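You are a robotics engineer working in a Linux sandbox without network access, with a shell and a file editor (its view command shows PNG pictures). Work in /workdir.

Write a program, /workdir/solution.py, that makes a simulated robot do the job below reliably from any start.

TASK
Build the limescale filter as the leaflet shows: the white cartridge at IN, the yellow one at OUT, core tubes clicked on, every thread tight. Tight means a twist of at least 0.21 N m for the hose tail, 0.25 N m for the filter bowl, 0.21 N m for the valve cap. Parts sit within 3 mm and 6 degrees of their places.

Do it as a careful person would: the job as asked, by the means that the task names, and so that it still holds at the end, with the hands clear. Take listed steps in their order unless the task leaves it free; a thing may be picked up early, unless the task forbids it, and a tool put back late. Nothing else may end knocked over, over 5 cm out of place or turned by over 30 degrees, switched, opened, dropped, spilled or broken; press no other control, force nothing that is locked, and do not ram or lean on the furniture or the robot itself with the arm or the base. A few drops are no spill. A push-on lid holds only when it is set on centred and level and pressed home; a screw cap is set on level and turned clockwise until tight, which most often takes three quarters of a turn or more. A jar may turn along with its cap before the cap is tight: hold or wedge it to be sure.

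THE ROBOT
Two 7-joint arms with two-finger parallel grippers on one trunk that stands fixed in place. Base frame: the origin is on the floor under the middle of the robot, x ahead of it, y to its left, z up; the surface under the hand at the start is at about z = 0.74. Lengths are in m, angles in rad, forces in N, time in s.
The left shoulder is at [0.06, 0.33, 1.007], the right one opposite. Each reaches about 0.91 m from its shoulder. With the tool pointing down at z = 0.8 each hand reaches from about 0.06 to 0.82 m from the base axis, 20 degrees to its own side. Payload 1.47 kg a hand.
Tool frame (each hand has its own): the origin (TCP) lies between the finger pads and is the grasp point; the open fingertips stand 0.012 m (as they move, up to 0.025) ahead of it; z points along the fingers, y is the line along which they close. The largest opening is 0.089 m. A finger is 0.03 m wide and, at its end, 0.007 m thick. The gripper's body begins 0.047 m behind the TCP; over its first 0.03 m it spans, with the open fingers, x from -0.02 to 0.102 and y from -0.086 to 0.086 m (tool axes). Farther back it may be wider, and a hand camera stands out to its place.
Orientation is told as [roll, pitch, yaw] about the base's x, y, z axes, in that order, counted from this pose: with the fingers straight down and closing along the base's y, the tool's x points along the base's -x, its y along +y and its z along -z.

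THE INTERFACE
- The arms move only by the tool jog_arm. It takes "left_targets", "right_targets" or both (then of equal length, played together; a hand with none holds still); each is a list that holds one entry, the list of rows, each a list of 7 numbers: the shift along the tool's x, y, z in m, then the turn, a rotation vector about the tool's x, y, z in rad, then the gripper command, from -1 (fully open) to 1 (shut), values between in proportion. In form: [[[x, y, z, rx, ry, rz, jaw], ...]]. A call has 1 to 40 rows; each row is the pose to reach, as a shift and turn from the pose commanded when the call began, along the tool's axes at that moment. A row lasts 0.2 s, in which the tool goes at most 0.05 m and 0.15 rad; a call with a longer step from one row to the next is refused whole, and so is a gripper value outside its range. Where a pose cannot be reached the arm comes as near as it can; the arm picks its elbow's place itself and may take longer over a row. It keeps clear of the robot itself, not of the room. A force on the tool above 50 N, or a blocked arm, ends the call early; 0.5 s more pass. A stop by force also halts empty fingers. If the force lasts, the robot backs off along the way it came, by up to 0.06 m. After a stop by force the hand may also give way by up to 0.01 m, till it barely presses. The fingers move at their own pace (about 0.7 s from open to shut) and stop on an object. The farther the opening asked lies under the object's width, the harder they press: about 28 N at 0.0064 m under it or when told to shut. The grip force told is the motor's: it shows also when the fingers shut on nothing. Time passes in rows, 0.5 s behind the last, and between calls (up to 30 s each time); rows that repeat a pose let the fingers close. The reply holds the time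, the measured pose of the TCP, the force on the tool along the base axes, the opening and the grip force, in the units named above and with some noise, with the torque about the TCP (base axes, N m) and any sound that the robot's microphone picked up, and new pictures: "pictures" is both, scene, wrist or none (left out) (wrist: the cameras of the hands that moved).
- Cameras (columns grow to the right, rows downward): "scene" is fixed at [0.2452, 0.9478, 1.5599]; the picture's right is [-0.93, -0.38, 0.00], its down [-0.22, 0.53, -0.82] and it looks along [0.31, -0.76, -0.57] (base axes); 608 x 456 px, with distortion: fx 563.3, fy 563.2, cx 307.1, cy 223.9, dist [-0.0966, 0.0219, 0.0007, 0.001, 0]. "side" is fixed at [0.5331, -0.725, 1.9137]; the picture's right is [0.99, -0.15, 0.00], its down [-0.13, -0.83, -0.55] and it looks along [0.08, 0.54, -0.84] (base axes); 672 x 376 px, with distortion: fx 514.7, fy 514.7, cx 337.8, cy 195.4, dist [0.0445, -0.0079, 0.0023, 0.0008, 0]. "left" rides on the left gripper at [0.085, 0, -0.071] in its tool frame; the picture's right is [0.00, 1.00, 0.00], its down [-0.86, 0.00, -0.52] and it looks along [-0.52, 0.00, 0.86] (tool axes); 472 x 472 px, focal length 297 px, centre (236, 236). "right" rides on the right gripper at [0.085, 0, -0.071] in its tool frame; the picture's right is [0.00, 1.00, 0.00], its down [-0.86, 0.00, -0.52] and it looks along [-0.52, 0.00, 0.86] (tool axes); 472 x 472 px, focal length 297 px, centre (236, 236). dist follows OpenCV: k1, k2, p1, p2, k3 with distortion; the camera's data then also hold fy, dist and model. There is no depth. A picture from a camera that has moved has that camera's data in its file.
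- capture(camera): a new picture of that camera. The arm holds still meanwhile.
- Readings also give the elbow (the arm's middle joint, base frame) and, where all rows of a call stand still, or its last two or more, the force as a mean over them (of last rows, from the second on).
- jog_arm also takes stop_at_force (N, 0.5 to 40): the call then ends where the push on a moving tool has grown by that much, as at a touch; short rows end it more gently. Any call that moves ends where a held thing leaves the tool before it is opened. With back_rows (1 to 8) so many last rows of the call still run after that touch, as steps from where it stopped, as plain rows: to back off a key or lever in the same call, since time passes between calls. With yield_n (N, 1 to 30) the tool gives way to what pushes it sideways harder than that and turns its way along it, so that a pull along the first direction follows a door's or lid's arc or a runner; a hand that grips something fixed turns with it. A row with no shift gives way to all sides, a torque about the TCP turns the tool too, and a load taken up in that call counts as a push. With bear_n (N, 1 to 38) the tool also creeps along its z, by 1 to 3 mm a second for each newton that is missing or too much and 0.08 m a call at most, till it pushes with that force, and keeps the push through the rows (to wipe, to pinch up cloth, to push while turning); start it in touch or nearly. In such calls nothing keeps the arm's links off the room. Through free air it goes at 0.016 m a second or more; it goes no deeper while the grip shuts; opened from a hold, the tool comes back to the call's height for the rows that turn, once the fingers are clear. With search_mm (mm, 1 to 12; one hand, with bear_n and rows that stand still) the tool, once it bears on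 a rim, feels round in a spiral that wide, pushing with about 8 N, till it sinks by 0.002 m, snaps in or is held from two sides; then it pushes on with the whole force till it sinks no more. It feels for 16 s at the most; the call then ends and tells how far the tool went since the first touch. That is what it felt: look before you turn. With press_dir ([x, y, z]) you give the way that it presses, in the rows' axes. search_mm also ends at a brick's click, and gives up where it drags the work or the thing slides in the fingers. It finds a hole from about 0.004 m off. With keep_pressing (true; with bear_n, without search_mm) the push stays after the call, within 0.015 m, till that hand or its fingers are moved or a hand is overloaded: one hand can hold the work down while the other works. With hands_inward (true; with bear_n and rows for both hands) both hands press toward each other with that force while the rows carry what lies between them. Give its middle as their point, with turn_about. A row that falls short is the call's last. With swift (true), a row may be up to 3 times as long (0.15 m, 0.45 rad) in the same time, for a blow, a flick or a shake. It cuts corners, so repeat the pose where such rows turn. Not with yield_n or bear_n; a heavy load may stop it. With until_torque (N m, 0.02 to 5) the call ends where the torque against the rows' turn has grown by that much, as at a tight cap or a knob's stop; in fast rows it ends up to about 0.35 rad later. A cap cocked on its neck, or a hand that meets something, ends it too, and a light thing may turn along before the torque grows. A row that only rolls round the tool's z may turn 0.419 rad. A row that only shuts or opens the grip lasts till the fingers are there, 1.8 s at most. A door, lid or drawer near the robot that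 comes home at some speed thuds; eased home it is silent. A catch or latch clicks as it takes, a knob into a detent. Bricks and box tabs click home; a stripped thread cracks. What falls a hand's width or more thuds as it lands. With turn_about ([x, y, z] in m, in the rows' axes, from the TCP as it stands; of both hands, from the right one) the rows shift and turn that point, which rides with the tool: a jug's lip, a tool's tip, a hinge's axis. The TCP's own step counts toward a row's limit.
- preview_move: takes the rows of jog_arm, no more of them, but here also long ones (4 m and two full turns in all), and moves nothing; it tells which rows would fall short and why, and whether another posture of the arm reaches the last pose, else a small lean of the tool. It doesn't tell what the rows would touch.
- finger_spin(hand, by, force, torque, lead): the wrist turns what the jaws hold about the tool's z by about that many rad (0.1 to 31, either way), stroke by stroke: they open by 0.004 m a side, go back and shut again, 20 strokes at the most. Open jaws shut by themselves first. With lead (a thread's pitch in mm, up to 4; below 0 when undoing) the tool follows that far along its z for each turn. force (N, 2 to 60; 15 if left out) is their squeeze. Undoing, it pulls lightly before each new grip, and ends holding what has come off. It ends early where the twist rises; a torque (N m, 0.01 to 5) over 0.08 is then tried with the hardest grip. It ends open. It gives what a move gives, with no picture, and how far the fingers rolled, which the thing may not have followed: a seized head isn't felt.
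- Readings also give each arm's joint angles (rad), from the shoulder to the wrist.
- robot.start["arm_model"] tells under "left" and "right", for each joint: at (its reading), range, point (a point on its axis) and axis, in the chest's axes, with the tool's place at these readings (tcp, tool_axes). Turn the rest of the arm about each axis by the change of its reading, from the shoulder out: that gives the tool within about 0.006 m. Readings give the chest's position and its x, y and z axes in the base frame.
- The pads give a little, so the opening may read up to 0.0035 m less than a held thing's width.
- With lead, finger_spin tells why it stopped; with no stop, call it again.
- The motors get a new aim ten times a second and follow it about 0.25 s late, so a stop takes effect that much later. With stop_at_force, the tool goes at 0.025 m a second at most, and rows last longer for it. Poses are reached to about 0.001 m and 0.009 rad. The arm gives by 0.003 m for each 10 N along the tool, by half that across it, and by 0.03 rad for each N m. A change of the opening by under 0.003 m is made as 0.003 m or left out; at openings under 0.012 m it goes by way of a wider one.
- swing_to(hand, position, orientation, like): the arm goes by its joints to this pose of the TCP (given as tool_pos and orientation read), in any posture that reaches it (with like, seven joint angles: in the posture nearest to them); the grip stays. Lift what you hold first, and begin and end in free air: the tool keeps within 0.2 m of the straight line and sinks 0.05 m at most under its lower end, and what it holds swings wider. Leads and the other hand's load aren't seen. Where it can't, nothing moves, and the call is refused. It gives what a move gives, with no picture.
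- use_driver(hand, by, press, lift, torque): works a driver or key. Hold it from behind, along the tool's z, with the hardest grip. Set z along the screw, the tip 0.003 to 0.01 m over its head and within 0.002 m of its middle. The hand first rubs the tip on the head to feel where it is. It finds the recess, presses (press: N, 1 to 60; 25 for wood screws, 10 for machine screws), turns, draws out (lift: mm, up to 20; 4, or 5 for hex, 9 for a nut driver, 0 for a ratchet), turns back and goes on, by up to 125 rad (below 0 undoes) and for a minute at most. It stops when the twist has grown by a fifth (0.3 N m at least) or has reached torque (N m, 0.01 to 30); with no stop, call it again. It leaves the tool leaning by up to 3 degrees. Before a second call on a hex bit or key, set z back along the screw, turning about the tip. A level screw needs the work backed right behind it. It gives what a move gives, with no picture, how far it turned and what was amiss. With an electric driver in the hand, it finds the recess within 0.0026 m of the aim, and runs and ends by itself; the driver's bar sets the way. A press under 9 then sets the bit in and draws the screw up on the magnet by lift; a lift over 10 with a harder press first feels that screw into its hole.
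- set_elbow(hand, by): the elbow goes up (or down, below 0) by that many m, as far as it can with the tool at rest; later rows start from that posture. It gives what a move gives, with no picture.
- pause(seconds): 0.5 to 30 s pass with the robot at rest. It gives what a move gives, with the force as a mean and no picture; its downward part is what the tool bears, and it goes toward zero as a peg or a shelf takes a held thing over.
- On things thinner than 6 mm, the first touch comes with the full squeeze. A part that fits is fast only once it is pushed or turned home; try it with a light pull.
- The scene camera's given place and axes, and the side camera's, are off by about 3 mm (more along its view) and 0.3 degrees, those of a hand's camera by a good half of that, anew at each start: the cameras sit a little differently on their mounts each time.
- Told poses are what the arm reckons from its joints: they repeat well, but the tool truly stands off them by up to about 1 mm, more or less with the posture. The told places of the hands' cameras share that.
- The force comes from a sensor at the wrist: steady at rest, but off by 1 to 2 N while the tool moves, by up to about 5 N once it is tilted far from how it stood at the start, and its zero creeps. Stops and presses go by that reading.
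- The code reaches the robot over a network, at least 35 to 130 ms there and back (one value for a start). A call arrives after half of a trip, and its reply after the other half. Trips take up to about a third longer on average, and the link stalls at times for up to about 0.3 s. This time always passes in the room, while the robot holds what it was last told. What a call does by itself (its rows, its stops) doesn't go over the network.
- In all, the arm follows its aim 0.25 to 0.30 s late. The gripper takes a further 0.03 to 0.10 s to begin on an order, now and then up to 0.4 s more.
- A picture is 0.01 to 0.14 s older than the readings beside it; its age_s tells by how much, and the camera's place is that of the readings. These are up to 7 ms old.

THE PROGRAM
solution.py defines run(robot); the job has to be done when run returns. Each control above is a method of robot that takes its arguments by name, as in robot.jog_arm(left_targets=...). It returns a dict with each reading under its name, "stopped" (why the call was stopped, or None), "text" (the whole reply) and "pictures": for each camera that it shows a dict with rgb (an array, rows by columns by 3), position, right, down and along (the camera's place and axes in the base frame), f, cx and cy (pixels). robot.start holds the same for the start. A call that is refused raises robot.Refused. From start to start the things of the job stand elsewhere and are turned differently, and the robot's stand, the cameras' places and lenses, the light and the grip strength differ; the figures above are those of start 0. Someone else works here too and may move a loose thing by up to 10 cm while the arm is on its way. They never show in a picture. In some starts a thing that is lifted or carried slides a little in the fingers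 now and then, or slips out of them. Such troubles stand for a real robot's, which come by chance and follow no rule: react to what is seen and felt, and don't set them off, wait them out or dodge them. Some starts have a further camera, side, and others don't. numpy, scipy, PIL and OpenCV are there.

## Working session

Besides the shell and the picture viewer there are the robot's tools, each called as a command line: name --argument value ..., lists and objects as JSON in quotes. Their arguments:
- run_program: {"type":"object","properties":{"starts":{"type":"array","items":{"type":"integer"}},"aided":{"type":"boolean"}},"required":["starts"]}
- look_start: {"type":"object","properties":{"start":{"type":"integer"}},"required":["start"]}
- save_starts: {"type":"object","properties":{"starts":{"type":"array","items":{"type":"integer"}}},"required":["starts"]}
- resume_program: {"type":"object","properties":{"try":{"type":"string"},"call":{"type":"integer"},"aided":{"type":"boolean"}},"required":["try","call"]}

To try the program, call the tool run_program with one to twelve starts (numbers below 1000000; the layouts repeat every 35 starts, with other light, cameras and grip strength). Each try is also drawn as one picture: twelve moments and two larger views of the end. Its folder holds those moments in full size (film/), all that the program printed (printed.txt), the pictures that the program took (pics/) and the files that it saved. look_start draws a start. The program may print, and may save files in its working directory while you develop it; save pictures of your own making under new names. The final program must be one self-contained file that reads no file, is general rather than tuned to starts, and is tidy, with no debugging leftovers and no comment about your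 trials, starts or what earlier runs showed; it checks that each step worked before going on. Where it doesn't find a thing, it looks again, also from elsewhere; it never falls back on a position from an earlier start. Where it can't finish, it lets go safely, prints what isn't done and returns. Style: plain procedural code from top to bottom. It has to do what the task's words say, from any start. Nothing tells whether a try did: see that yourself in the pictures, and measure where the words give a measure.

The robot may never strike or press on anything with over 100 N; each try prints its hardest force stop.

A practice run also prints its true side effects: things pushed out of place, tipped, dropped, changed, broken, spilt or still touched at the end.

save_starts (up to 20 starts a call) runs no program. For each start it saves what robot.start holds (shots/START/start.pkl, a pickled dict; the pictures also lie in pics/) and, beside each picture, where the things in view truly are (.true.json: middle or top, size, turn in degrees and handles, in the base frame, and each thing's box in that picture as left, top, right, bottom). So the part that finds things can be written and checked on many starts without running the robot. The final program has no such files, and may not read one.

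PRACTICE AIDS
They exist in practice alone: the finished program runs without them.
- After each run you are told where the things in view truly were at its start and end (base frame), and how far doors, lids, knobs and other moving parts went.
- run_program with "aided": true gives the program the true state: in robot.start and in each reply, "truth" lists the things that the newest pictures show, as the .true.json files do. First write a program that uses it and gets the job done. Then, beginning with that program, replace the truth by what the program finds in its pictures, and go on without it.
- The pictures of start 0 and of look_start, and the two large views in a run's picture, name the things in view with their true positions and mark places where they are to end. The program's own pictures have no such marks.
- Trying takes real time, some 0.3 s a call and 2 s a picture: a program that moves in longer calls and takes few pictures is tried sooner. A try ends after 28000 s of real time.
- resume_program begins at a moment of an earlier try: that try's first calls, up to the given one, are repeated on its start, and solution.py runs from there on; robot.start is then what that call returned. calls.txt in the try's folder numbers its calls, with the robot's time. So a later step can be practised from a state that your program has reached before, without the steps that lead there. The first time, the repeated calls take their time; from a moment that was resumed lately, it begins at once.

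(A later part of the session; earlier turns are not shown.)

```bash
cd /workdir && cat src/f_job.py
```

```text
# ---------------------------------------------------------------- taking and putting down


def upright(part):
    return tilt_of(part.axis) < 0.06


def best_grip(part, hands, straight):
    """The best grip that the arm can reach, or None."""
    options = grips(part, hands, straight)
    if part.kind in EITHER_WAY_UP and tilt_of(part.axis) > 0.7:
        part.axis = -part.axis
        options = sorted(options + grips(part, hands, straight), key=lambda grip: -grip[0])
    for blocked_point, blocked_axes in now.blocked:
        options = [grip for grip in options if np.linalg.norm(grip[2][0] - blocked_point) > 0.015
                   or np.abs(np.diag(grip[2][1].T @ blocked_axes)).min() < 0.92]
    if part is now.last_put:  # it is not to be laid down over and over
        options = [grip for grip in options if way_down(grip[3])[1]][:5] + options
    for _, hand, (point, axes), held in options[:8]:
        if reachable(hand, [(point + approach(part, axes), axes), (point, axes)]):
            part.axis = axes @ held.axis
            log('grip', describe(part), hand, 'merit %.2f' % _, mm(point), np.round(np.hstack(yaw_and_lean(axes)), 2), mm(held.middle), held.axis.round(2))  #D
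            return hand, (point, axes), held
    return None


def feel_floor(hand, part):
    """Brings the fingertips down on what a flat part lies on, which also tells its exact height."""
    before = pose(hand)[0]  #D
    tips = tip_length(now.opening[hand])
    if feel(hand, (foot_of(part)[2] - 0.002 + tips - pose(hand)[0][2]) * UP, 4):
        log('   floor', mm(pose(hand)[0] - before), mm(pose(hand)[0][2] - tips - foot_of(part)[2]), reading(hand, 'contact_force'))  #D
        part.middle[2] = pose(hand)[0][2] - tips + LENGTH[part.kind] / 2
    else:
        log('   no floor', mm(pose(hand)[0][2] - tips - foot_of(part)[2]), reading(hand, 'contact_force'))  #D
        shift(hand, (foot_of(part)[2] + tips - pose(hand)[0][2]) * UP)


def take(part, hands, straight):
    """Takes the part with one of these hands; returns that hand, or None if none has a way."""
    for _ in range(3):
        grip = best_grip(part, hands, straight)
        if grip is None:
            return None
        hand, (point, axes), held = grip
        width, now.opening[hand] = widths(held)
        travel(hand, (point + approach(part, axes), axes))
        view = look(hand)
        now.blocked.append((point, axes))  # after a trouble, the next try is made from another side
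        check_neighbours(view, part.middle, part)
        if see_again(part, view):
            break
        now.blocked.pop()
    else:
        forget(part, 'does not keep its place')
    change = np.cross(axes @ held.axis, part.axis)
    axes = axes if straight else turn(change * (1 if abs(part.axis[2]) > 0.7 else UP)) @ axes
    point, back = part.middle - axes @ held.middle, approach(part, axes)
    follow({hand: between(pose(hand), (point + back, axes))})
    if feel(hand, point - pose(hand)[0], 5) and np.linalg.norm(point - pose(hand)[0]) > 0.002:
        shift(hand, back)
        forget(part, 'was met too early')
    nudge(hand, lambda: point - pose(hand)[0], 0.0007)
    if part.kind == 'gasket' and upright(part):
        feel_floor(hand, part)
    gap = set_opening(hand, 0)
    log('   closed', gap, mm((pose(hand)[0] - point) @ axes))  #D
    if abs(gap + 0.001 - width) > 0.004:
        set_opening(hand, widths(held)[1])
        shift(hand, back)
        now.phantoms += [part] * (gap < 0.003)
        forget(part, 'was not between the fingers')
    now.loose, now.blocked = [other for other in now.loose if other is not part], []
    hold_as(hand, part)
    now.held[hand].middle[1] = held.middle[1]
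    if part.kind == 'gasket':
        see_gasket(look(hand))
    shift(hand, back)
    return hand


def ease_off(hand):
    """Takes the push off after pressing."""
    stay(hand, 7, bear_n=1)


def release(hand, opening):
    now.held[hand] = None
    set_opening(hand, opening)


def put_down(hand, users):
    """Sets the held part on the bare table, upright if it can, in reach of one of the users."""
    goal = next(((point, axes) for point, axes in places(hand, users)[:8]
                 if reachable(hand, [(point + 0.02 * UP, axes), (point, axes)])), None)
    if goal is None:
        raise Trouble(f'there is no room for the {now.held[hand].kind}')
    log('put', mm(goal[0]), np.round(np.hstack(yaw_and_lean(goal[1])), 2))  #D
    travel(hand, (goal[0] + 0.02 * UP, goal[1]))
    feel(hand, -0.035 * UP, 3)
    part, as_planned = held_part(hand), abs(pose(hand)[0][2] - goal[0][2]) < 0.007
    log('   touched', bool(now.reply['stopped']), mm(pose(hand)[0] - goal[0]))  #D
    release(hand, widths(now.held[hand])[1])
    part = resting(part.kind, *((foot_of(part), UP) if part.axis[2] > 0.7 else (part.middle, part.axis * [1, 1, 0])))
    now.loose, now.last_put = now.loose + [part], part
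    shift(hand, approach(part, goal[1]))
    if not as_planned:
        forget(part, 'was not held as it seemed')
    see_again(part, look(hand))


def take_anyhow(part):
    return upright(part) and take(part, list(SIDE), True) or take(part, list(SIDE), False)


def move_to_table(part, users):
    """Stands the part up on the bare table; if the head or a neighbour is in the way, that is moved first."""
    hand = take_anyhow(part) or slide_head_from(part) and take_anyhow(part)
    if hand:
        return put_down(hand, users)
    for neighbour in sorted(now.loose, key=lambda other: np.linalg.norm(other.middle - part.middle))[1:4]:
        hand = np.linalg.norm(neighbour.middle - part.middle) < 0.15 and take_anyhow(neighbour)
        if hand:
            return put_down(hand, list(SIDE))
    now.blocked = []
    forget(part, 'cannot be reached')


def fetch(kind, socket):
    """Gets a part of this kind straight into a hand that reaches the socket; returns that hand."""
    side = np.sign(spot_of(socket, now.head)[1] - now.head[1])
    for _ in range(6):
        users, parts = hands_for(kind, socket, now.head), [part for part in now.loose if part.kind == kind]
        if not parts:
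            raise Trouble(f'no {kind} was found')
        part = max(parts, key=lambda part: side * part.middle[1])
        hand = upright(part) and take(part, users, True)
        if hand:
            return hand
        move_to_table(part, users)
        bring_head_near()
    raise Trouble(f'the {kind} could not be stood up')


# ---------------------------------------------------------------- getting ready


def stand_bowls_up():
    """A lying bowl rolls at the least touch of the mat; the one nearest to the table's edge comes first."""
    for _ in range(6):
        lying = [part for part in now.loose if part.kind == 'bowl' and not upright(part)]
        if not lying:
            return
        move_to_table(min(lying, key=lambda part: now.inland[cells_of(part.middle)]), list(SIDE))


def pulled():
    """How far the head has been slid from where it was found."""
    return now.head * [1, 1, 0] - now.origin


def least_reach(head):
    return min(max(reach_to(hand, kind, socket, head) for hand in SIDE)
               for kind, socket in STEPS if (kind, socket) not in now.done)


def in_the_way(offset):
    """The parts that the head would meet if it were shifted by this offset."""
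    swept = np.zeros(GRID, np.uint8)
    fill_grid(swept, np.vstack([head_solids(now.head)[0], head_solids(now.head + offset)[0]]), 1)
    swept = cv2.dilate(swept, disc(0.006))
    return [part for part in now.loose if swept[cells_of(rims(part))].any()]


def head_grips():
    """Ways to take the head by a socket, the best first; the one in the middle pulls it straightest."""
    maps, found = clearance_maps(), []
    taken = [socket for kind, socket in now.fitted if kind not in ('valve', 'strainer')]
    bare = [socket for socket in SOCKET if socket not in taken]
    for hand, socket, amount, lean in product(SIDE, bare, np.arange(1, 12) * np.pi / 6, (0, 0.08, 0.16, 0.24)):
        spot = spot_of(socket, now.head) + (BLOCK + 0.003 + 0.0145 * lean) * UP
        axes = wound(hand, spot, amount)[1]
        axes = axes @ turn([0, lean * np.sign(axes[:, 0] @ (spot - shoulder(hand))), 0])
        point = spot - axes[:, 2] * tip_length(2 * SOCKET[socket][2])
        merit = ease_of(hand, point, axes, 2 * SOCKET[socket][2] + 0.014, maps, 0.05)
        if np.isfinite(merit):
            found.append((merit - 3 * lean - 50 * abs(SOCKET[socket][0]), hand, socket, (point, axes)))
    return [grip[1:] for grip in sorted(found, key=lambda grip: -grip[0])]


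def pull_head(offset):
    """Slides the head over the mat by one of its sockets."""
    grip = next(((hand, socket, (point, axes)) for hand, socket, (point, axes) in head_grips()[:12]
                 if reachable(hand, [(point + 0.04 * UP, axes), (point, axes)])), None)
    if grip is None:
        raise Trouble('the head is out of reach')
    hand, socket, (point, axes) = grip
    width, point = 2 * SOCKET[socket][2], point - spot_of(socket, now.head)
    now.opening[hand] = width + 0.014
    travel(hand, (spot_of(socket, now.head) + point + 0.04 * UP, axes))
    view = look(hand)
    check_neighbours(view, now.head)
    see_head(view, socket)
    shift(hand, spot_of(socket, now.head) + point + 0.025 * UP - pose(hand)[0])
    if not feel(hand, -0.025 * UP, 5) and abs(set_opening(hand, 0) + 0.001 - width) < 0.004:
        start = pose(hand)[0]
        feel(hand, offset + 0.0025 * unit(offset), 12)  # the arm gives a little
        log('pulled', hand, socket, np.round(np.hstack(yaw_and_lean(axes)), 2), mm(offset), mm(pose(hand)[0] - start), now.reply['stopped'], reading(hand, 'contact_force'))  #D
        now.head = now.head + (pose(hand)[0] - start) * [1, 1, 0]
    set_opening(hand, width + 0.014)
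    shift(hand, 0.05 * UP)
    see_head(look(hand), socket)


def slide_head_from(part):
    """Slides the head a little away from a part that has fallen close beside it; tells whether it did."""
    beside = ((part.middle - now.head * [1, 1, 0]) @ turn(now.head[2] * UP))[:2]
    beside = np.append(beside - np.clip(beside, BLOCK_SIDES[::2], BLOCK_SIDES[1::2]), 0)
    offset = on_head(-0.02 * unit(beside), now.head * UP)
    if (0.01 < np.linalg.norm(beside) < 0.05 and np.linalg.norm(pulled() + offset) < MOST_PULL and head_grips()
            and all(other is part for other in in_the_way(offset))):
        pull_head(offset)
        return True
    return False


def bring_head_near():
    """Pulls the head a few centimetres nearer if a socket is at the end of both hands' straight reach."""
    for _ in range(5):
        reach = least_reach(now.head)
        log('   reach', mm(reach), mm(pulled())) if reach < 0.01 else None  #D
        if reach > (0.001 if now.fitted else 0.007):
            return
        goals = box(np.arange(-0.044, 0, 0.002), np.arange(-0.03, 0.031, 0.003), [0])
        offsets = sorted(goals[np.linalg.norm(goals, axis=1) < MOST_PULL] - pulled(),
                         key=lambda offset: 0.05 * np.linalg.norm(offset) - min(least_reach(now.head + offset), 0.011))
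        offset = min(offsets[:12], key=lambda offset: len(in_the_way(offset)))
        if least_reach(now.head + offset) < reach + 0.003 or not head_grips():
            return
        if in_the_way(offset):
            move_to_table(in_the_way(offset)[0], list(SIDE))
        else:
            pull_head(offset)


# ---------------------------------------------------------------- fitting a part


def foot_height(hand):
    return foot_of(held_part(hand))[2]


def off_by(hand, socket, height):
    """From the held part's foot to this height over the socket."""
    return spot_of(socket, now.head) + height * UP - foot_of(held_part(hand))


def is_in(hand, gate, stop):
    """Whether the held part is nearer to its stop than to the rim before it."""
    return foot_height(hand) < stop + min(0.55 * (gate - stop), 0.003)


def holds_fast(hand):
    """Gives the held part a light pull; tells whether it resists, as on a thread that has caught."""
    shift(hand, 0.004 * UP)
    stay(hand, 2)
    log('   pull', reading(hand, 'contact_force'))  #D
    if reading(hand, 'contact_force')[2] > -3.5:
        return False
    shift(hand, -0.004 * UP)
    return True


def enter(hand, socket, gate, stop):
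    """Tries to get the held part past a rim: by sight, then by a steady push, then by feeling round."""
    nudge(hand, lambda: off_by(hand, socket, gate + 0.0035), 0.0003)
    for rows, search in (0, {}), (6, {}), (2, {'search_mm': 3}):
        if rows:
            stay(hand, rows, bear_n=8, **search)
            log('   search' if search else '   pushed', extra(now.reply)[:70], mm(off_by(hand, socket, stop)), reading(hand, 'contact_force'))  #D
            ease_off(hand)
        before = off_by(hand, socket, gate)  #D
        offset = off_by(hand, socket, stop - 0.003)
        feel(hand, min(offset[2], -0.001) * UP if rows else offset, 4)
        log('   lower', 'gate', gate, mm(before), mm(off_by(hand, socket, stop)), bool(now.reply['stopped']), reading(hand, 'contact_force'), reading(hand, 'torque'))  #D
        if is_in(hand, gate, stop):
            now.head = now.head - off_by(hand, socket, stop) * [0.7, 0.7, 0] * bool(search)  # a search drags the head
            return


def line_up(hand, socket, in_the_open):
    """Looks where the socket is and, while it hangs in the open, how the part sits in the fingers."""
    view, kind = look(hand), now.held[hand].kind
    if in_the_open:
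        see_gasket(view) if kind == 'gasket' else see_slide(view)
    if tilt_of(-now.held[hand].axis) > (0.3 if kind == 'gasket' else 0.06):
        raise Trouble(f'the {kind} has turned in the fingers')
    see_head(view, socket)


def lower_on(hand, kind, socket):
    """Lowers the held part past each rim in turn; after a miss it is drawn back and lined up anew."""
    gates = FITTING[kind].gates
    for gate, stop in zip(gates, [gate + 0.0065 for gate in gates[1:]] + [FITTING[kind].stop]):
        misses = 0
        while not is_in(hand, gate, stop):
            if misses or foot_height(hand) < gate + 0.002:
                if holds_fast(hand):
                    return
                shift(hand, max(gate + 0.008 - foot_height(hand), 0.002) * UP)
            if misses == 3:
                raise Trouble(f'the {kind} does not go on at the {socket}')
            line_up(hand, socket, gate == gates[0])
            enter(hand, socket, gate, stop)
            misses += 1


def hook_on(hand, poses):
    """Hangs the held gasket round its neck."""
    follow({hand: between(pose(hand), poses[0])})
    nudge(hand, lambda: poses[0][0] - pose(hand)[0], 0.001)
    follow({hand: [step for start, goal in zip(poses, poses[1:]) for step in between(start, goal, 0.003, 0.04)]})
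    log('   hooked', mm((poses[-1][0] - pose(hand)[0]) @ pose(hand)[1]), (reading(hand, 'contact_force') @ pose(hand)[1]).round(1))  #D


def set_on(hand, kind, socket):
    """Carries the held part over the socket, lowers it until it rests there and lets go."""
    axes, now.clicked = hover(hand, now.held[hand], socket), False
    if kind == 'gasket':
        line_up(hand, socket, True)
        hook_on(hand, descent(now.held[hand], socket, axes))
    else:
        lower_on(hand, kind, socket)
    if kind == 'tube':
        click_on(hand, socket)
    release(hand, grip_width(kind) + 0.01)
    now.fitted.append((kind, socket))


def click_on(hand, socket):
    """Presses the tube onto its pin until it clicks; between tries the fingers let it right itself."""
    for force in 20, 26, 30:
        stay(hand, 8, bear_n=force)
        log('   press', force, extra(now.reply), mm(foot_height(hand) - BLOCK))  #D
        ease_off(hand)
        log('   eased', reading(hand, 'contact_force'))  #D
        if now.clicked:
            return
        release(hand, open_width('tube'))
        see_head(look(hand), socket)
        centre_on(hand, 'tube', socket, FITTING['tube'].stop)
        set_opening(hand, 0)
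        now.held[hand] = straight_hold('tube')
    if not holds_fast(hand):
        raise Trouble('the tube does not click on')


def settle_gasket(hand, socket):
    """Makes sure that the gasket lies flat round its neck.

    If it does not, it is pressed with a finger on either side, and rubbed about if it lies on the rim.
    """
    opening = 2 * SOCKET[socket][2] + 0.0034
    tips, low = tip_length(opening), 0
    yaw, _ = yaw_and_lean(pose(hand)[1])
    for roll in np.array([0, 0, 1.4, 0.7]) * -SIDE[hand] * np.sign(reading(hand, 'joint angles')[6]):
        shift(hand, (0.822 + tips - pose(hand)[0][2]) * UP)
        now.opening[hand] = opening
        follow({hand: between(pose(hand), (spot_of(socket, now.head) + (0.818 + tips) * UP, tool_axes(yaw + roll)))})
        view = look(hand)
        see_head(view, socket)
        if low == 3 or shows_seated(view, 'gasket', socket):
            return
        nudge(hand, lambda: spot_of(socket, now.head) + (0.818 + tips) * UP - pose(hand)[0], 0.0006)
        feel(hand, -0.037 * UP, 4)
        log('   gasket tips', mm(pose(hand)[0][2] - tips), reading(hand, 'finger_gap'), now.reply['stopped'] is not None)  #D
        low += pose(hand)[0][2] - tips < BLOCK + LENGTH['gasket'] + 0.0012
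        if pose(hand)[0][2] - tips > BLOCK + 0.012:
            stay(hand, 2, bear_n=4, search_mm=3)
            log('   rubbed', mm(pose(hand)[0] - tips * UP - spot_of(socket, now.head)), reading(hand, 'contact_force'), extra(now.reply))  #D
    raise Trouble(f'the gasket does not go down the {socket}')


def idle_twist(hand):
    """What the torque about the upright reads with nothing to turn."""
    command('pause', seconds=1)
    return reading(hand, 'torque')[2]


def centre_on(hand, kind, socket, foot, roll=0):
    """Puts the open hand, rolled by that much, upright around a screwed part whose foot is at this height."""
    point = spot_of(socket, now.head) + (foot + FITTING[kind].tips + tip_length(grip_width(kind))) * UP
    yaw = yaw_and_lean(pose(hand)[1])[0]
    follow({hand: between(pose(hand), (point, tool_axes(yaw + roll)), 0.01)})
    nudge(hand, lambda: point - pose(hand)[0], 0.0005)


def tighten(hand, kind):
    """Turns on in small steps, pressing so that the head stays put; tells whether the thread is tight.

    The fingers may slip round the corners of a nut, so that the twist comes and goes.
    """
    zero, felt, most = idle_twist(hand), 0.0, 0.0
    set_opening(hand, 0)
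    stay(hand, 4, bear_n=10)
    trace = []  #D
    for _ in range(30):
        jog({hand: [[0, 0, 0, 0, 0, 0.04, 1]]})
        before, felt = felt, reading(hand, 'torque')[2] - zero
        most = max(most, (before + felt) / 2)
        trace.append('%.2f' % felt)  #D
        if most > 1.4 * THREAD[kind][1]:
            break
    log('   tighten', 'zero %.3f' % zero, *trace, reading(hand, 'contact_force'), 'z', mm(pose(hand)[0][2]))  #D
    ease_off(hand)
    log('   eased', reading(hand, 'contact_force'))  #D
    set_opening(hand, grip_width(kind) + 0.01)
    return most > 1.2 * THREAD[kind][1]


def spin(hand, kind, way):
    """Spins the part down its thread (way 1) or up it (-1) until that ends; returns how far the fingers rolled."""
    rolled = 0.0
    while rolled < 28:
        answer = command('finger_spin', hand=hand, by=way * (30 - rolled), force=15 if way > 0 else 30,
                         torque=0.12 if way > 0 else 0.6, lead=way * THREAD[kind][0])
        log('   spin', extra(answer), 'z', mm(pose(hand)[0][2]), reading(hand, 'finger_gap'), reading(hand, 'joint angles')[6])  #D
        rolled += max(abs(answer['fingers rolled']), 0 if answer['stopped'] else 2)
        if answer['stopped']:
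            break
    now.opening[hand] = grip_width(kind) + 0.01
    return rolled


def screw_on(hand, kind, socket):
    """Runs the thread down and tightens it; a part that jams early or never grips is taken off again."""
    fitting, rolled = FITTING[kind], 0.0
    centre_on(hand, kind, socket, fitting.stop)
    for _ in range(2):
        rolled += spin(hand, kind, 1)
        if not 12 < rolled < 28:
            break
        room = np.pi + SIDE[hand] * reading(hand, 'joint angles')[6]
        centre_on(hand, kind, socket, fitting.seat, max(1.8 - room, 0))
        if tighten(hand, kind):
            return
    centre_on(hand, kind, socket, fitting.stop)
    spin(hand, kind, -1)
    set_opening(hand, 0)
    if holds_fast(hand):
        release(hand, grip_width(kind) + 0.01)
    else:
        now.held[hand] = straight_hold(kind)
        now.fitted.remove((kind, socket))
    raise Trouble(f'the {kind} at the {socket} does not come tight')


def fit(kind, socket):
    """One step of the leaflet, or what is left of it."""
    bring_head_near()
    if (kind, socket) in now.fitted:
        hand = max(SIDE, key=lambda hand: reach_to(hand, kind, socket, now.head))
        now.opening[hand] = open_width(kind)
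        hover(hand, straight_hold(kind), socket)
        see_head(look(hand), socket)
    else:
        hand = fetch(kind, socket)
        set_on(hand, kind, socket)
    if kind == 'gasket':
        return settle_gasket(hand, socket)
    if kind in THREAD:
        screw_on(hand, kind, socket)
    top = max(FITTING[kind].seat + LENGTH[kind], SOCKET[socket][4])
    shift(hand, (top + 0.04 - pose(hand)[0][2]) * UP)
    view = look(hand)
    see_head(view, socket)
    if kind in THREAD or shows_seated(view, kind, socket):
        return
    if not any(shows_seated(view, kind, socket) for view in views_around(hand, spot_of(socket, now.head), 0.97)):
        now.fitted.remove((kind, socket))
        forget(seated(kind, socket), f'is not to be seen at the {socket}')


# ---------------------------------------------------------------- the job


def clear_hands(thorough):
    """Lifts both hands clear, and sets down what one of them still holds."""
    for hand in SIDE:
        if now.held[hand] and abs(reading(hand, 'finger_gap') - widths(now.held[hand])[0]) > 0.005:
            now.lost_at, now.held[hand] = pose(hand)[0], None
        lift(hand, min(0.9, pose(hand)[0][2] + 0.08))
    for hand in SIDE:
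        if thorough:
            straighten(hand)
    for hand in SIDE:
        if now.held[hand]:
            put_down(hand, list(SIDE))
            lose(now.loose[-1])


def persist(action, *arguments):
    """Does the action; after a trouble it clears up, looks again and starts the action anew."""
    tangled = False
    for attempt in range(8):
        try:
            if attempt:
                clear_hands(thorough=tangled or attempt > 1)
            if attempt and action is not survey:
                if not now.head_known:
                    survey()
                find_missing()
            log('=====', action.__name__, *arguments); dump()  #D
            return action(*arguments)
        except Trouble as trouble:
            print(f'Trouble: {trouble}.')
            tangled = isinstance(trouble, ArmTrouble)
            log('TROUBLE', trouble); count_trouble()  #D
    raise Trouble('the same step went wrong again and again')


def set_down_anywhere(hand):
    """Lowers the held part just as it is held, in the middle of the widest bare stretch of the table."""
    room = ndimage.distance_transform_edt((now.bare > 0) & (height_map() < TABLE + 0.001))
    spot = CORNER + CELL * np.array(np.unravel_index(room.argmax(), GRID))
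    lift(hand, 0.97)
    shift(hand, np.append(spot - pose(hand)[0][:2], 0))
    if feel(hand, (TABLE - pose(hand)[0][2]) * UP, 3):
        release(hand, widths(now.held[hand])[1])


def let_go():
    """Leaves both hands empty and at their sides."""
    for attempt in range(4):
        try:
            for hand in SIDE:
                if attempt > 1 and now.held[hand]:
                    set_down_anywhere(hand)
            clear_hands(thorough=attempt > 0)
            for hand in SIDE:
                park(hand)
            return
        except Trouble as trouble:
            print(f'Trouble: {trouble}.')


def run(robot):
    vars(now).update(
        robot=robot, reply=robot.start, opening=dict.fromkeys(SIDE, WIDEST), held=dict.fromkeys(SIDE),
        mount_error={hand: np.zeros(6) for hand in SIDE}, balance={hand: np.ones(3, np.float32) for hand in SIDE},
        floor=np.full(GRID, TABLE), clutter=np.full(GRID, 0.14), head=np.zeros(3), head_known=False,
        origin=np.zeros(3), loose=[], fitted=[], done=[], phantoms=[], blocked=[], first_views=[], lost_at=None,
        last_put=None, sweeps=0, clicked=False)
    begin_dev()  #D
    try:
        persist(survey)
        if missing_kinds():
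            persist(find_missing)
        persist(stand_bowls_up)
        for step in STEPS:
            if step in now.done: continue  #D
            persist(fit, *step)
            now.done.append(step)
    except Trouble as trouble:
        print(f'Stopped: {trouble}.')
    let_go()
    undone = [f'{kind} at the {socket}' for kind, socket in STEPS if (kind, socket) not in now.done]
    print(f'Not done: {", ".join(undone)}.' if undone else 'The filter is built.')
```

```bash
cd /workdir && cat src/c_move.py src/d_plan.py
```

```text
# ---------------------------------------------------------------- moving the arms


def command(name, **arguments):
    try:
        now.reply = getattr(now.robot, name)(**arguments)
    except now.robot.Refused as refusal:
        raise Trouble(f'{name} was refused: {refusal}') from refusal
    now.clicked |= 'snap' in now.reply['text']
    return now.reply


def reading(hand, name):
    return np.array(now.reply[f'{hand}_{name}'], float)


def pose(hand):
    """The TCP's place and the tool's axes."""
    orientation = Rotation.from_euler('xyz', reading(hand, 'orientation'))
    return reading(hand, 'tool_pos'), orientation.as_matrix() @ FINGERS_DOWN


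def shoulder(hand):
    return np.array([0.06, 0.33 * SIDE[hand], 1.007])


def bearing(hand, point):
    """The direction from the shoulder to the point, seen from above."""
    offset = point - shoulder(hand)
    return np.arctan2(offset[..., 1], offset[..., 0])


def tool_axes(yaw, lean=(0, 0)):
    """The tool with its fingers down, turned by yaw and then leant about a level axis."""
    return turn([*lean, 0]) @ turn(yaw * UP) @ FINGERS_DOWN


def yaw_and_lean(axes):
    lean = unit(np.cross(axes[:, 2], UP)) * tilt_of(-axes[:, 2])
    level = turn(-lean) @ axes @ FINGERS_DOWN
    return np.arctan2(level[1, 0], level[0, 0]), lean[:2]


def winding(hand, point, yaw):
    """How far the last joint is wound from its stop, where the camera faces the shoulder."""
    return (SIDE[hand] * (yaw - bearing(hand, point))) % (2 * np.pi)


def wound(hand, point, amount):
    """The upright tool at this point with its last joint wound by that much."""
    return np.array(point, float), tool_axes(bearing(hand, np.array(point)) + SIDE[hand] * amount)


def wrist(hand, points, axes):
    """Where the forearm ends when the TCP is at these points."""
    flange = points - 0.247 * axes[:, 2]
    back = (shoulder(hand) - flange) * [1, 1, 0]
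    return flange + 0.076 * unit(back - (back @ axes[:, 2])[..., None] * axes[:, 2])


def spare_reach(hand, points, axes=FINGERS_DOWN):
    return 0.649 - np.linalg.norm(wrist(hand, points, axes) - shoulder(hand), axis=-1)


def wrist_bend(hand, points, axes):
    """How far the fingers point inward of the forearm's line, from 1 down to 0, where the wrist may flip over."""
    arm = wrist(hand, points, axes) - shoulder(hand)
    span, upper, lower = np.linalg.norm(arm, axis=-1), 0.298, 0.351
    slope = np.arcsin(-arm[..., 2] / span) - 0.22
    slope += np.arccos(np.clip((lower ** 2 + span ** 2 - upper ** 2) / (2 * lower * span), -1, 1))
    return -np.sin(slope) * (unit(arm * [1, 1, 0]) @ axes[:, 2]) - np.cos(slope) * axes[2, 2]


def rows_for(hand, poses):
    """The poses as shifts and turns from the tool's present pose, with the gripper's command."""
    (point, axes), rows, last = pose(hand), [], np.zeros(3)
    jaw = np.clip(1 - 2 * now.opening[hand] / WIDEST, -1, 1)
    for to_point, to_axes in poses:
        rotation = Rotation.from_matrix(axes.T @ to_axes).as_rotvec()
        last = min(rotation, rotation - 2 * np.pi * unit(rotation), key=lambda option: np.linalg.norm(option - last))
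        rows.append(np.hstack([axes.T @ (to_point - point), last, jaw]).tolist())
    return rows


def jog(rows, **options):
    """Plays each hand's rows; tells whether the call was stopped early."""
    stopped = command('jog_arm', **{f'{hand}_targets': [rows[hand]] for hand in rows}, **options)['stopped']
    if stopped and 'left the tool' in stopped:
        raise Trouble('the part slipped out of the fingers')
    return bool(stopped)


def between(start, goal, step=0.04, angle=0.125):
    """Poses on the straight line to the goal, a row apart."""
    rotation = Rotation.from_matrix(goal[1] @ start[1].T).as_rotvec()
    count = int(max(np.linalg.norm(goal[0] - start[0]) / step, np.linalg.norm(rotation) / angle)) + 1
    return [(start[0] + share * (goal[0] - start[0]), turn(share * rotation) @ start[1])
            for share in np.arange(1, count + 1) / count]


def follow(paths):
    """Takes each hand along its poses through free air."""
    for first in range(0, max(map(len, paths.values())), 22):
        last = min(first + 22, max(map(len, paths.values())))
        pieces = {hand: [path[min(row, len(path) - 1)] for row in range(first, last)] for hand, path in paths.items()}
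        if jog({hand: rows_for(hand, piece) for hand, piece in pieces.items()}):
            raise ArmTrouble(f'the arm was stopped: {now.reply["stopped"]}')
        for hand, piece in pieces.items():
            if np.abs(rows_for(hand, piece[-1:])[0][:6] / np.repeat([0.006, 0.04], 3)).max() > 1:
                raise ArmTrouble(f'the {hand} hand did not get where it was sent')


def shift(hand, offset, step=0.04):
    point, axes = pose(hand)
    follow({hand: between((point, axes), (point + offset, axes), step)})


def nudge(hand, error, tolerance):
    """Shifts the hand until the offset that error() gives is small on the level."""
    trace = [mm(error())]  #D
    for gain in 1, 0.7, 0.6, 0.5:
        if np.linalg.norm(error() * [1, 1, 0.3]) > tolerance:
            shift(hand, gain * error())
            trace.append(mm(error()))  #D
    log('   nudge', *trace) if len(trace) > 3 else None  #D


def feel(hand, offset, force):
    """Moves slowly by the offset; tells whether something stopped the hand."""
    point, axes = pose(hand)
    step = max(0.003, np.linalg.norm(offset) / 20)
    return jog({hand: rows_for(hand, between((point, axes), (point + offset, axes), step))}, stop_at_force=force)


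def stay(hand, rows, **options):
    return jog({hand: rows_for(hand, [pose(hand)] * rows)}, **options)


def set_opening(hand, opening):
    """Moves the fingers; returns the gap that they come to."""
    now.opening[hand] = min(opening, WIDEST)
    stay(hand, 2)
    return float(reading(hand, 'finger_gap'))


def look(hand):
    picture = now.robot.capture(camera=hand)['pictures'][hand]
    return make_view(hand, picture, *pose(hand), float(reading(hand, 'finger_gap')))


# ---------------------------------------------------------------- keeping clear


def skin(*sections):
    """Points on a solid through these rectangles (x from, to, y from, to, z), too close for a tube to pass between."""
    def spaced(start, end):
        return np.linspace(start, end, int(np.abs(np.subtract(end, start)).max() / 0.0126) + 2)

    layers = []
    for x0, x1, y0, y1, z in np.vstack([sections[0], *(spaced(*pair)[1:] for pair in zip(sections, sections[1:]))]):
        layer = box(spaced(x0, x1), spaced(y0, y1), [z])
        layers.append(layer[np.isin(layer[:, 0], (x0, x1)) | np.isin(layer[:, 1], (y0, y1))] if layers else layer)
    return np.vstack(layers)


@cache
def hand_points(gap):
    """Points all over the hand in the tool frame and the room that each needs under it; the fingertips come first."""
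    tip, pad = tip_length(max(gap - 0.016, 0.018)), gap / 2
    tips = np.vstack([box([-0.0145, 0, 0.0145], [pad, pad + 0.007], [tip]),
                      box([-0.009, 0.009], [pad + 0.014], [tip - 0.010])])
    finger = skin(*[(-0.0145, 0.0145, pad, outer, z) for outer, z in (
        (pad + 0.007, tip - 0.011), (pad + 0.014, tip - 0.022), (pad + 0.021, tip - 0.038), (pad + 0.031, -0.04),
        (max(pad + 0.042, 0.062), -0.06))])
    body = skin(*[(-half, half, -0.053, 0.053, z)
                  for half, z in ((0.022, -0.047), (0.031, -0.1), (0.0375, -0.125), (0.0375, -0.15))])
    motor = skin((-0.058, -0.03, -0.025, 0.025, -0.075), (-0.058, -0.03, -0.025, 0.025, -0.115))
    camera = skin((0.072, 0.104, -0.016, 0.016, -0.06), (0.072, 0.106, -0.016, 0.016, -0.085),
                  (0.03, 0.106, -0.016, 0.016, -0.095))
    flange = [np.column_stack([0.042 * spokes(22), np.full(22, z)]) for z in np.linspace(-0.175, -0.3, 11)]
    points = np.vstack([tips, tips * [1, -1, 1], finger, finger * [1, -1, 1], body, motor, camera, *flange])
    return points, np.where(np.arange(len(points)) < 2 * len(tips), 0.0012, 0.005)


def seated(kind, socket, head=None):
    """The part as it sits when it is fitted."""
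    spot = spot_of(socket, now.head if head is None else head)
    return new_part(kind, spot + (FITTING[kind].seat + LENGTH[kind] / 2) * UP)


def surroundings(but=None):
    """The solids of the head and of all parts except one."""
    parts = [part for part in now.loose if part is not but] + [seated(*step) for step in now.fitted]
    return head_solids(now.head) + solids_of(parts)


def height_map(but=None):
    """How high things rise over each cell of the grid."""
    heights = (now.floor + now.clutter).astype(np.float32)
    for solid in surroundings(but):
        top = np.zeros(GRID, np.float32)
        fill_grid(top, solid, float(solid[:, 2].max()))
        heights = np.maximum(heights, top)
    return heights


def clearance(heights, hand, points, axes, gap, load=None):
    """For each height map and the tool at each point: the least height of hand, wrist and load over what is below."""
    local, room = hand_points(round(gap, 3))
    if load is not None:
        local, room = np.vstack([local, load]), np.append(room, np.zeros(len(load)))
    joint = wrist(hand, points, axes)[..., None, :]
    forearm = joint + unit(shoulder(hand) - joint) * np.linspace(-0.03, 0.12, 6)[:, None]
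    body = np.concatenate([points[..., None, :] + local @ axes.T - room[:, None] * UP,
                           *(forearm + offset for offset in box([-0.025, 0.025], [-0.025, 0.025], [-0.045]))], axis=-2)
    return (body[..., 2] - heights[(..., *cells_of(body))]).min(axis=-1)


def way(hand, start, goal):
    """Poses up, across and down to the goal, no higher than needed, without winding the wrist past its stop."""
    (yaw, lean), (goal_yaw, goal_lean) = yaw_and_lean(start[1]), yaw_and_lean(goal[1])
    amount = winding(hand, start[0], yaw)
    amount += 2 * np.pi * np.round((reading(hand, 'joint angles')[6] + np.pi - amount) / (2 * np.pi))
    yaw, goal_yaw = (bearing(hand, point) + SIDE[hand] * value
                     for point, value in ((start[0], amount), (goal[0], winding(hand, goal[0], goal_yaw))))
    count = int(max(np.linalg.norm(goal[0] - start[0]) / 0.038,
                    np.hypot(goal_yaw - yaw, np.linalg.norm(goal_lean - lean)) / 0.115)) + 1
    poses = [(start[0] + share * (goal[0] - start[0]),
              tool_axes(yaw + share * (goal_yaw - yaw), lean + share * (goal_lean - lean)))
             for share in np.linspace(0, 1, 4 * count + 1)]
    heights = cv2.dilate(height_map(), disc(0.012))
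    load = None if now.held[hand] is None else rims(now.held[hand]).reshape(-1, 3)
    gaps = float(reading(hand, 'finger_gap')), now.opening[hand] if load is None else 0.02
    needed = np.array([point[2] + max(0, 0.012 - min(clearance(heights, hand, point, axes, gap, load) for gap in gaps))
                       for point, axes in poses])
    if np.linalg.norm((goal[0] - start[0])[:2]) > 0.04:  # parts may have been moved, and a load may slide
        highest = [point[2] + 3 * spare_reach(hand, point, axes) - 0.005 for point, axes in poses]
        needed = np.maximum(needed, np.minimum(highest, 0.865 if load is None else needed + 0.015))
    needed = ndimage.maximum_filter1d(needed, 9, mode='nearest')[::4]
    needed = np.minimum(np.maximum.accumulate(needed), np.maximum.accumulate(needed[::-1])[::-1])
    corners = [start] + [(np.append(point[:2], z), axes) for (point, axes), z in zip(poses[::4], needed)] + [goal]
    return [step for before, after in zip(corners, corners[1:]) for step in between(before, after, 0.045, 0.14)
            if np.abs(after[0] - before[0]).max() + np.abs(after[1] - before[1]).max() > 1e-4] or [goal]


def aloft(hand, heading):
    """A high pose in this direction from the shoulder, at which the upper arm leans a little forward."""
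    return wound(hand, shoulder(hand) + 0.55 * direction(heading, np.pi / 2), 1.0)


def swing(hand, heading):
    """Swings the arm by its joints to its natural posture, high up in this direction; with a load it may refuse."""
    point, axes = aloft(hand, heading)
    before = reading(hand, 'joint angles')  #D
    with suppress(Trouble):
        command('swing_to', hand=hand, position=point.tolist(), orientation=[0.0, 0.0, float(yaw_and_lean(axes)[0])],
                like=[-SIDE[hand] * float(heading), 0.3, 0, 1.6, 0, 1.25, 1.0 - np.pi])
    log('   swing', hand, before.round(2), reading(hand, 'joint angles').round(2), extra(now.reply))  #D


def lift(hand, height):
    """Raises the hand to this height, as far as the arm will go."""
    point, axes = pose(hand)
    if point[2] < height - 0.01:
        jog({hand: rows_for(hand, between((point, axes), (np.append(point[:2], height), axes), 0.025))})


def straighten(hand):
    """Frees the arm from any posture."""
    for _ in range(3):
        lift(hand, 0.97)
    swing(hand, bearing(hand, pose(hand)[0]))


def mend_posture(hand):
    """Undoes a flipped wrist, and raises an elbow that is askew before it winds the shoulder up by half a turn."""
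    _, lean, twist, _, roll, bend, _ = reading(hand, 'joint angles')
    if bend < 0 and abs(roll) > np.pi / 2:
        straighten(hand)
    elif lean < 0.2 and 0.65 < abs(twist) < 1.7:
        before = reading(hand, 'joint angles')  #D
        command('set_elbow', hand=hand, by=0.1)
        log('   elbow', hand, before.round(2), reading(hand, 'joint angles').round(2))  #D


def park(hand, unwind=False):
    """Takes the hand to its side, where its arm can swing back to a natural posture."""
    heading = 0.35 * SIDE[hand]
    if np.linalg.norm(pose(hand)[0] - aloft(hand, heading)[0]) > 0.02:
        mend_posture(hand)
        follow({hand: way(hand, pose(hand), aloft(hand, heading))})
    if unwind or abs(reading(hand, 'joint angles')[2]) > 1.5:
        swing(hand, heading)


def limber_up(hand):
    """Gives the arm a posture from which it can go anywhere."""
    if abs(reading(hand, 'joint angles')[2]) >= 1.7 and not now.held[hand]:
        park(hand)
    mend_posture(hand)


def make_way_for(hand):
    park('left' if hand == 'right' else 'right')
    limber_up(hand)


def travel(hand, goal):
    make_way_for(hand)
    follow({hand: way(hand, pose(hand), goal)})


def preview(hand, goals):
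    """What the arm says to the usual way to the first pose, and from there to the others."""
    path = way(hand, pose(hand), goals[0])
    poses = path[::-(len(path) // 14 + 1)][::-1] + goals[1:]
    try:
        return now.robot.preview_move(**{f'{hand}_targets': [rows_for(hand, poses)]})['text']
    except now.robot.Refused:
        return 'it would fall short'


def reachable(hand, goals):
    """Whether the arm gets to these poses, if need be after unwinding its shoulder."""
    make_way_for(hand)
    answer = preview(hand, goals)
    if 'joint 1' in answer and abs(reading(hand, 'joint angles')[2]) > 0.4 and not now.held[hand]:
        park(hand, unwind=True)
        answer = preview(hand, goals)
    return 'fall short' not in answer


# ---------------------------------------------------------------- choosing grips and places


def grip_width(kind):
    return 0.0108 if kind == 'gasket' else 2 * FITTING[kind].grip[0]


def open_width(kind):
    return grip_width(kind) + (0.012 if kind == 'gasket' else 0.016)


def by_ends(held):
    return abs(held.axis[1]) > 0.9


def widths(held):
    """The fingers' gap when they hold a part like this (tool frame), and when they are open around it."""
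    if by_ends(held):
        return LENGTH[held.kind], min(LENGTH[held.kind] + 0.016, WIDEST)
    return grip_width(held.kind), open_width(held.kind)


def up_in_tool(slant):
    """A direction in the tool frame that slants from the fingers' line toward the camera."""
    return np.array([np.sin(slant), 0, -np.cos(slant)])


def ways_down(part):
    """How a part held like this (tool frame) can be set down, the best first.

    Each is a merit, the tool's slant, and how far the hand then stays above the part's lowest point.
    """
    slant = np.arctan2(part.axis[0], -part.axis[2])
    local, room = hand_points(round(widths(part)[1], 3))
    options = [(3 - 4 * left, slant - np.sign(slant) * left)
               for left in np.arange(0, min(FITTING[part.kind].rights_itself, abs(slant)) + 1e-6, 0.07)]
    options = [(-4, 0.0)] if by_ends(part) else options + [(0, slant - np.copysign(np.pi / 2, slant))]
    return [(merit - 0.3 * abs(lean), lean,
             (local @ up_in_tool(lean) - room).min() - (rims(part) @ up_in_tool(lean)).min())
            for merit, lean in options if -1.06 < -lean < 1.06]


def way_down(held):
    """The tool's slant at which the held part is best set down, and whether the part then stands."""
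    _, lean, _ = max(ways_down(held), key=lambda option: option[0] + 1000 * min(option[2], 0))
    return lean, up_in_tool(lean) @ held.axis > 0.7


def straight_hold(kind):
    """The part in the tool frame when it is held upright in the usual way; a gasket is held by its wall."""
    middle = tip_length(grip_width(kind)) + FITTING[kind].tips - LENGTH[kind] / 2
    return new_part(kind, [0, 0.0226 * (kind == 'gasket'), middle], -UP)


@cache
def holds(kind, straight):
    """Ways to hold a part, by its slant in the fingers: its axis, its middles (tool frame) and their merits.

    A part that lies too close along something to be taken by its sides can be taken by its ends.
    """
    tip, usual = tip_length(grip_width(kind)), straight_hold(kind).middle
    if kind == 'gasket':
        return [(-UP, np.array([usual, usual * [1, -1, 1]]), np.full(2, 3.0))]
    if straight:
        return [(-UP, usual[None], np.array([3.0]))]
    _, low, high = FITTING[kind].grip
    deepest = tip_length(max(LENGTH[kind], 0.018)) + 0.002 - RADIUS[kind]
    ends = box([0, -0.005, 0.005, -0.01, 0.01], [0], [0, 0.003])
    found = [(np.array([0.0, side, 0.0]), ends + [0, 0, deepest], -4 - np.abs(ends) @ [50, 0, 300]) for side in (1, -1)]
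    middles = box(np.arange(-40, 41), [0], np.arange(-50, 40)) / 1000 + [0, 0, tip]
    for slant in np.radians(np.arange(-172.5, 180.1, 7.5)):
        axis = up_in_tool(slant)
        spine = middles[:, None] + (np.linspace(low, high, 31)[:, None] - LENGTH[kind] / 2) * axis
        on_pad = (np.abs(spine[..., 0]) < 0.0135) & (spine[..., 2] < tip - 0.001) & (spine[..., 2] > tip - 0.033)
        contact = on_pad.mean(axis=1) * (high - low)
        centred = new_part(kind, [0, 0, 0], axis)
        merits = np.full(len(middles), -np.inf)
        for merit, lean, room in ways_down(centred):
            merits = np.maximum(merits, np.where(room - middles @ up_in_tool(lean) > 0.0005, merit, -np.inf))
        depth = np.minimum(tip - spine[..., 2], 0.0145 - np.abs(spine[..., 0])).max(axis=1)
        merits += 1.5 * ramp(contact / min(high - low, 0.022), 0, 0.8) + ramp(depth, 0, 0.007)
        merits -= 8 * np.linalg.norm(middles - [0, 0, tip - 0.012], axis=1)
        good = (contact > min(0.2 * (high - low), 0.007)) & (middles[:, 2] + rims(centred)[..., 2].min() > -0.03)
        good &= np.isfinite(merits)
        if good.any():
            order = np.flatnonzero(good)[np.argsort(-merits[good])]
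            found.append((axis, middles[order], merits[order]))
    return found


def ease_of(hand, points, axes, gap, maps, rise):
    """How well the hand does at these points for room, reach and its wrist: 0 at best, minus infinity if not at all."""
    clear = clearance(maps, hand, points, axes, gap) > 0
    reach = np.minimum(spare_reach(hand, points, axes), spare_reach(hand, points + rise * UP, axes))
    amount = np.abs(winding(hand, points, yaw_and_lean(axes)[0]) - np.pi)
    possible, crowding = clear[0] & (reach > 0.001) & (amount < 2.55), (~clear).sum(axis=0)
    return np.where(possible, -0.4 * crowding - ramp(reach, 0.03, 0) - 0.6 * ramp(amount, 2.0, 2.6)
                    - ramp(reach, 0.3, 0.45) - 2 * ramp(wrist_bend(hand, points, axes), 0.6, 0.1), -np.inf)


def clearance_maps(but=None):
    """Height maps widened by the least margin, and by more comfortable ones."""
    heights = height_map(but)
    return np.array([cv2.dilate(heights, disc(margin)) for margin in (0.002, 0.006, 0.012, 0.02)])


def approach(part, axes):
    """The offset from a grip to where the fingers are clear above the part, square to their closing line."""
    heading = unit(UP - axes[2, 1] * axes[:, 1])
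    return heading * (np.ptp(rims(part) @ heading) * 0.65 + 0.025)


def grips(part, hands, straight):
    """Ways for these hands to take the part, the best first: merit, hand, pose, and the part in the tool frame."""
    maps, found = clearance_maps(part) - 0.001 * (part.kind == 'gasket'), []
    for (axis, middles, merits), spoke in product(holds(part.kind, straight), spokes(32) @ across(part.axis)):
        square = [1, 0, 0] if axis[1] else [0, 1, 0]
        axes = (np.column_stack([part.axis, spoke, np.cross(part.axis, spoke)])
                @ np.array([axis, square, np.cross(axis, square)]))
        lean, closing, gap = tilt_of(-axes[:, 2]), axes[:, 1], widths(new_part(part.kind, middles[0], axis))[1]
        if lean > 1.06 or abs(closing[2]) > 0.6:
            continue
        points = part.middle - middles @ axes.T
        ends = points[:, None] + hand_points(round(gap, 3))[0][:16] @ axes.T
        free = np.flatnonzero((ends[..., 2] - maps[0][cells_of(ends)]).min(axis=1) > 0.0012)
        chosen = free[np.unique(np.geomspace(1, len(free), 10).astype(int)) - 1] if len(free) else free
        for hand in hands if len(chosen) else ():
            back = approach(part, axes)
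            merit = merits[chosen] + ease_of(hand, points[chosen], axes, gap, maps, back[2] + 0.025)
            for share in 0.3, 0.6, 1:
                merit[clearance(maps[0], hand, points[chosen] + share * back, axes, gap) < 0] = -np.inf
            best = merit.argmax()
            sight = np.linspace(part.middle, points[chosen[best]] + back + axes @ CAMERA, 16)[2:]
            hidden = (sight[:, 2] < maps[0][cells_of(sight)]).any()
            drawback = 0.5 * lean + 2 * abs(closing[2]) + 1.5 * hidden
            drawback += 2 * closing[0] ** 2 * (part.kind == 'gasket')  # along its sticks, the fingers rest on both
            if np.isfinite(merit[best]):
                found.append((merit[best] - drawback, hand, (points[chosen[best]], axes),
                              new_part(part.kind, middles[chosen[best]], axis)))
    return sorted(found, key=lambda grip: -grip[0])


def hands_for(kind, socket, head):
    """The hands that reach the socket with this part from straight above, or else the one that comes nearest."""
    reach = {hand: reach_to(hand, kind, socket, head) for hand in SIDE}
    return [hand for hand in SIDE if reach[hand] > 0.003 or reach[hand] == max(reach.values())]


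def reach_to(hand, kind, socket, head):
    fitting = FITTING[kind]
    return spare_reach(hand, spot_of(socket, head) + (max(fitting.gates[0], 0.82) + fitting.tips + 0.044) * UP)


def places(hand, users):
    """Where and how the held part can be set down on the bare table for one of the users, the best first."""
    held, maps = now.held[hand], clearance_maps()
    lean, standing = way_down(held)
    up = up_in_tool(lean)
    room = ndimage.distance_transform_edt((now.bare > 0) & (maps[0] < TABLE + 0.001)) * CELL
    room = room[::8, ::8] - (RADIUS[held.kind] if standing else np.hypot(RADIUS[held.kind], LENGTH[held.kind] / 2))
    spots = CORNER + 8 * CELL * np.argwhere(room > 0.012)
    spots = np.column_stack([spots, np.full(len(spots), TABLE + held.middle @ up - (rims(held) @ up).min())])
    above = spots + 0.12 * UP
    merits = (2 * ramp(room[room > 0.012], 0.01, 0.055) - 2 * ramp(spots[:, 0], 0.40, 0.32)
              + ramp(now.inland[cells_of(spots)], 0.04, 0.14)
              + 0.5 * (np.minimum(*[spare_reach(user, above) for user in SIDE]) > 0.02)
              + 5 * (np.max([spare_reach(user, above) for user in users], axis=0) > 0.02)
              - np.linalg.norm(spots - pose(hand)[0], axis=1))
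    found = []
    for yaw in np.arange(16) * np.pi / 8:
        axes = tool_axes(yaw) @ turn([0, lean, 0])
        points = spots - axes @ held.middle
        merit = merits + ease_of(hand, points + 0.003 * UP, axes, widths(held)[1], maps, 0.06)
        if not standing:  # across the arm's line and at a new spot it is likeliest to be stood up next time
            merit -= 1.5 * np.abs(unit(spots - shoulder(hand)) @ axes @ held.axis)
            merit -= ramp(np.linalg.norm((spots - pose(hand)[0])[:, :2], axis=1), 0.1, 0.05)
        found += [(merit[best], (points[best], axes)) for best in np.argsort(-merit)[:2] if np.isfinite(merit[best])]
    return [goal for _, goal in sorted(found, key=lambda place: -place[0])]


def descent(held, socket, axes):
    """The poses by which a hand, turned like this, brings the part that it holds down on the socket.

    A gasket's free side is dipped behind the neck first and drawn against it; then the held side swings down.
    """
    _, _, radius, _, rim = SOCKET[socket]
    if held.kind != 'gasket':
        point, fitting = seated(held.kind, socket).middle - axes @ held.middle, FITTING[held.kind]
        return [(point + (fitting.gates[0] + 0.012 - fitting.seat) * UP, axes), (point, axes)]
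    level = turn(np.cross(axes @ held.axis, UP)) @ axes
    free = unit(level @ (held.middle * [1, 1, 0]) * [1, 1, 0])
    edge, poses = foot_of(held) + BORES['gasket'][0] * free @ level, []
    for tilt, out, depth in (0.22, 0.007, -0.008), (0.22, 0.007, 0.004), (0.22, -0.0025, 0.004), (0.11, -0.0025, 0.004):
        axes = turn(tilt * np.cross(UP, free)) @ level
        poses.append((spot_of(socket, now.head) + (radius + out) * free + (rim - depth) * UP - axes @ edge, axes))
    return poses


def hover(hand, held, socket):
    """Takes the hand over the socket, turned so that it can go down there; returns how it is turned.

    As far as the arm's reach allows, it stays higher by as much as the part may have slid in the fingers.
    At the very end of that reach it leans by a degree or so.
    """
    maps, gap = clearance_maps(), grip_width(held.kind) + 0.01
    inward = unit(np.cross(spot_of(socket, now.head) - shoulder(hand), UP))[:2]
    for lean in 0, 0.015, 0.03:
        found = []
        for yaw in np.arange(32) * np.pi / 16:
            first, *_, (point, axes) = descent(held, socket, tool_axes(yaw, lean * inward))
            merit = min(ease_of(hand, *first, gap, maps, 0.007),
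                        ease_of(hand, point + (0.006 if held.kind == 'gasket' else 0.001) * UP, axes, gap, maps, 0))
            roll = abs(winding(hand, first[0], yaw) - np.pi - reading(hand, 'joint angles')[6])
            found += [(merit - 0.05 * roll, yaw)] * bool(np.isfinite(merit))
        for _, yaw in sorted(found, reverse=True)[:8]:
            (point, axes), *lower = descent(held, socket, tool_axes(yaw, lean * inward))
            point = point + np.clip(2 * spare_reach(hand, point, axes) - 0.02, 0, LENGTH[held.kind] / 7) * UP
            if reachable(hand, [(point, axes), *lower]):
                log('   lean', lean, mm(spare_reach(hand, point, axes))) if lean else None  #D
                travel(hand, (point, axes))
                return tool_axes(yaw)
    raise Trouble(f'the {hand} hand has no way to the {socket}')
```

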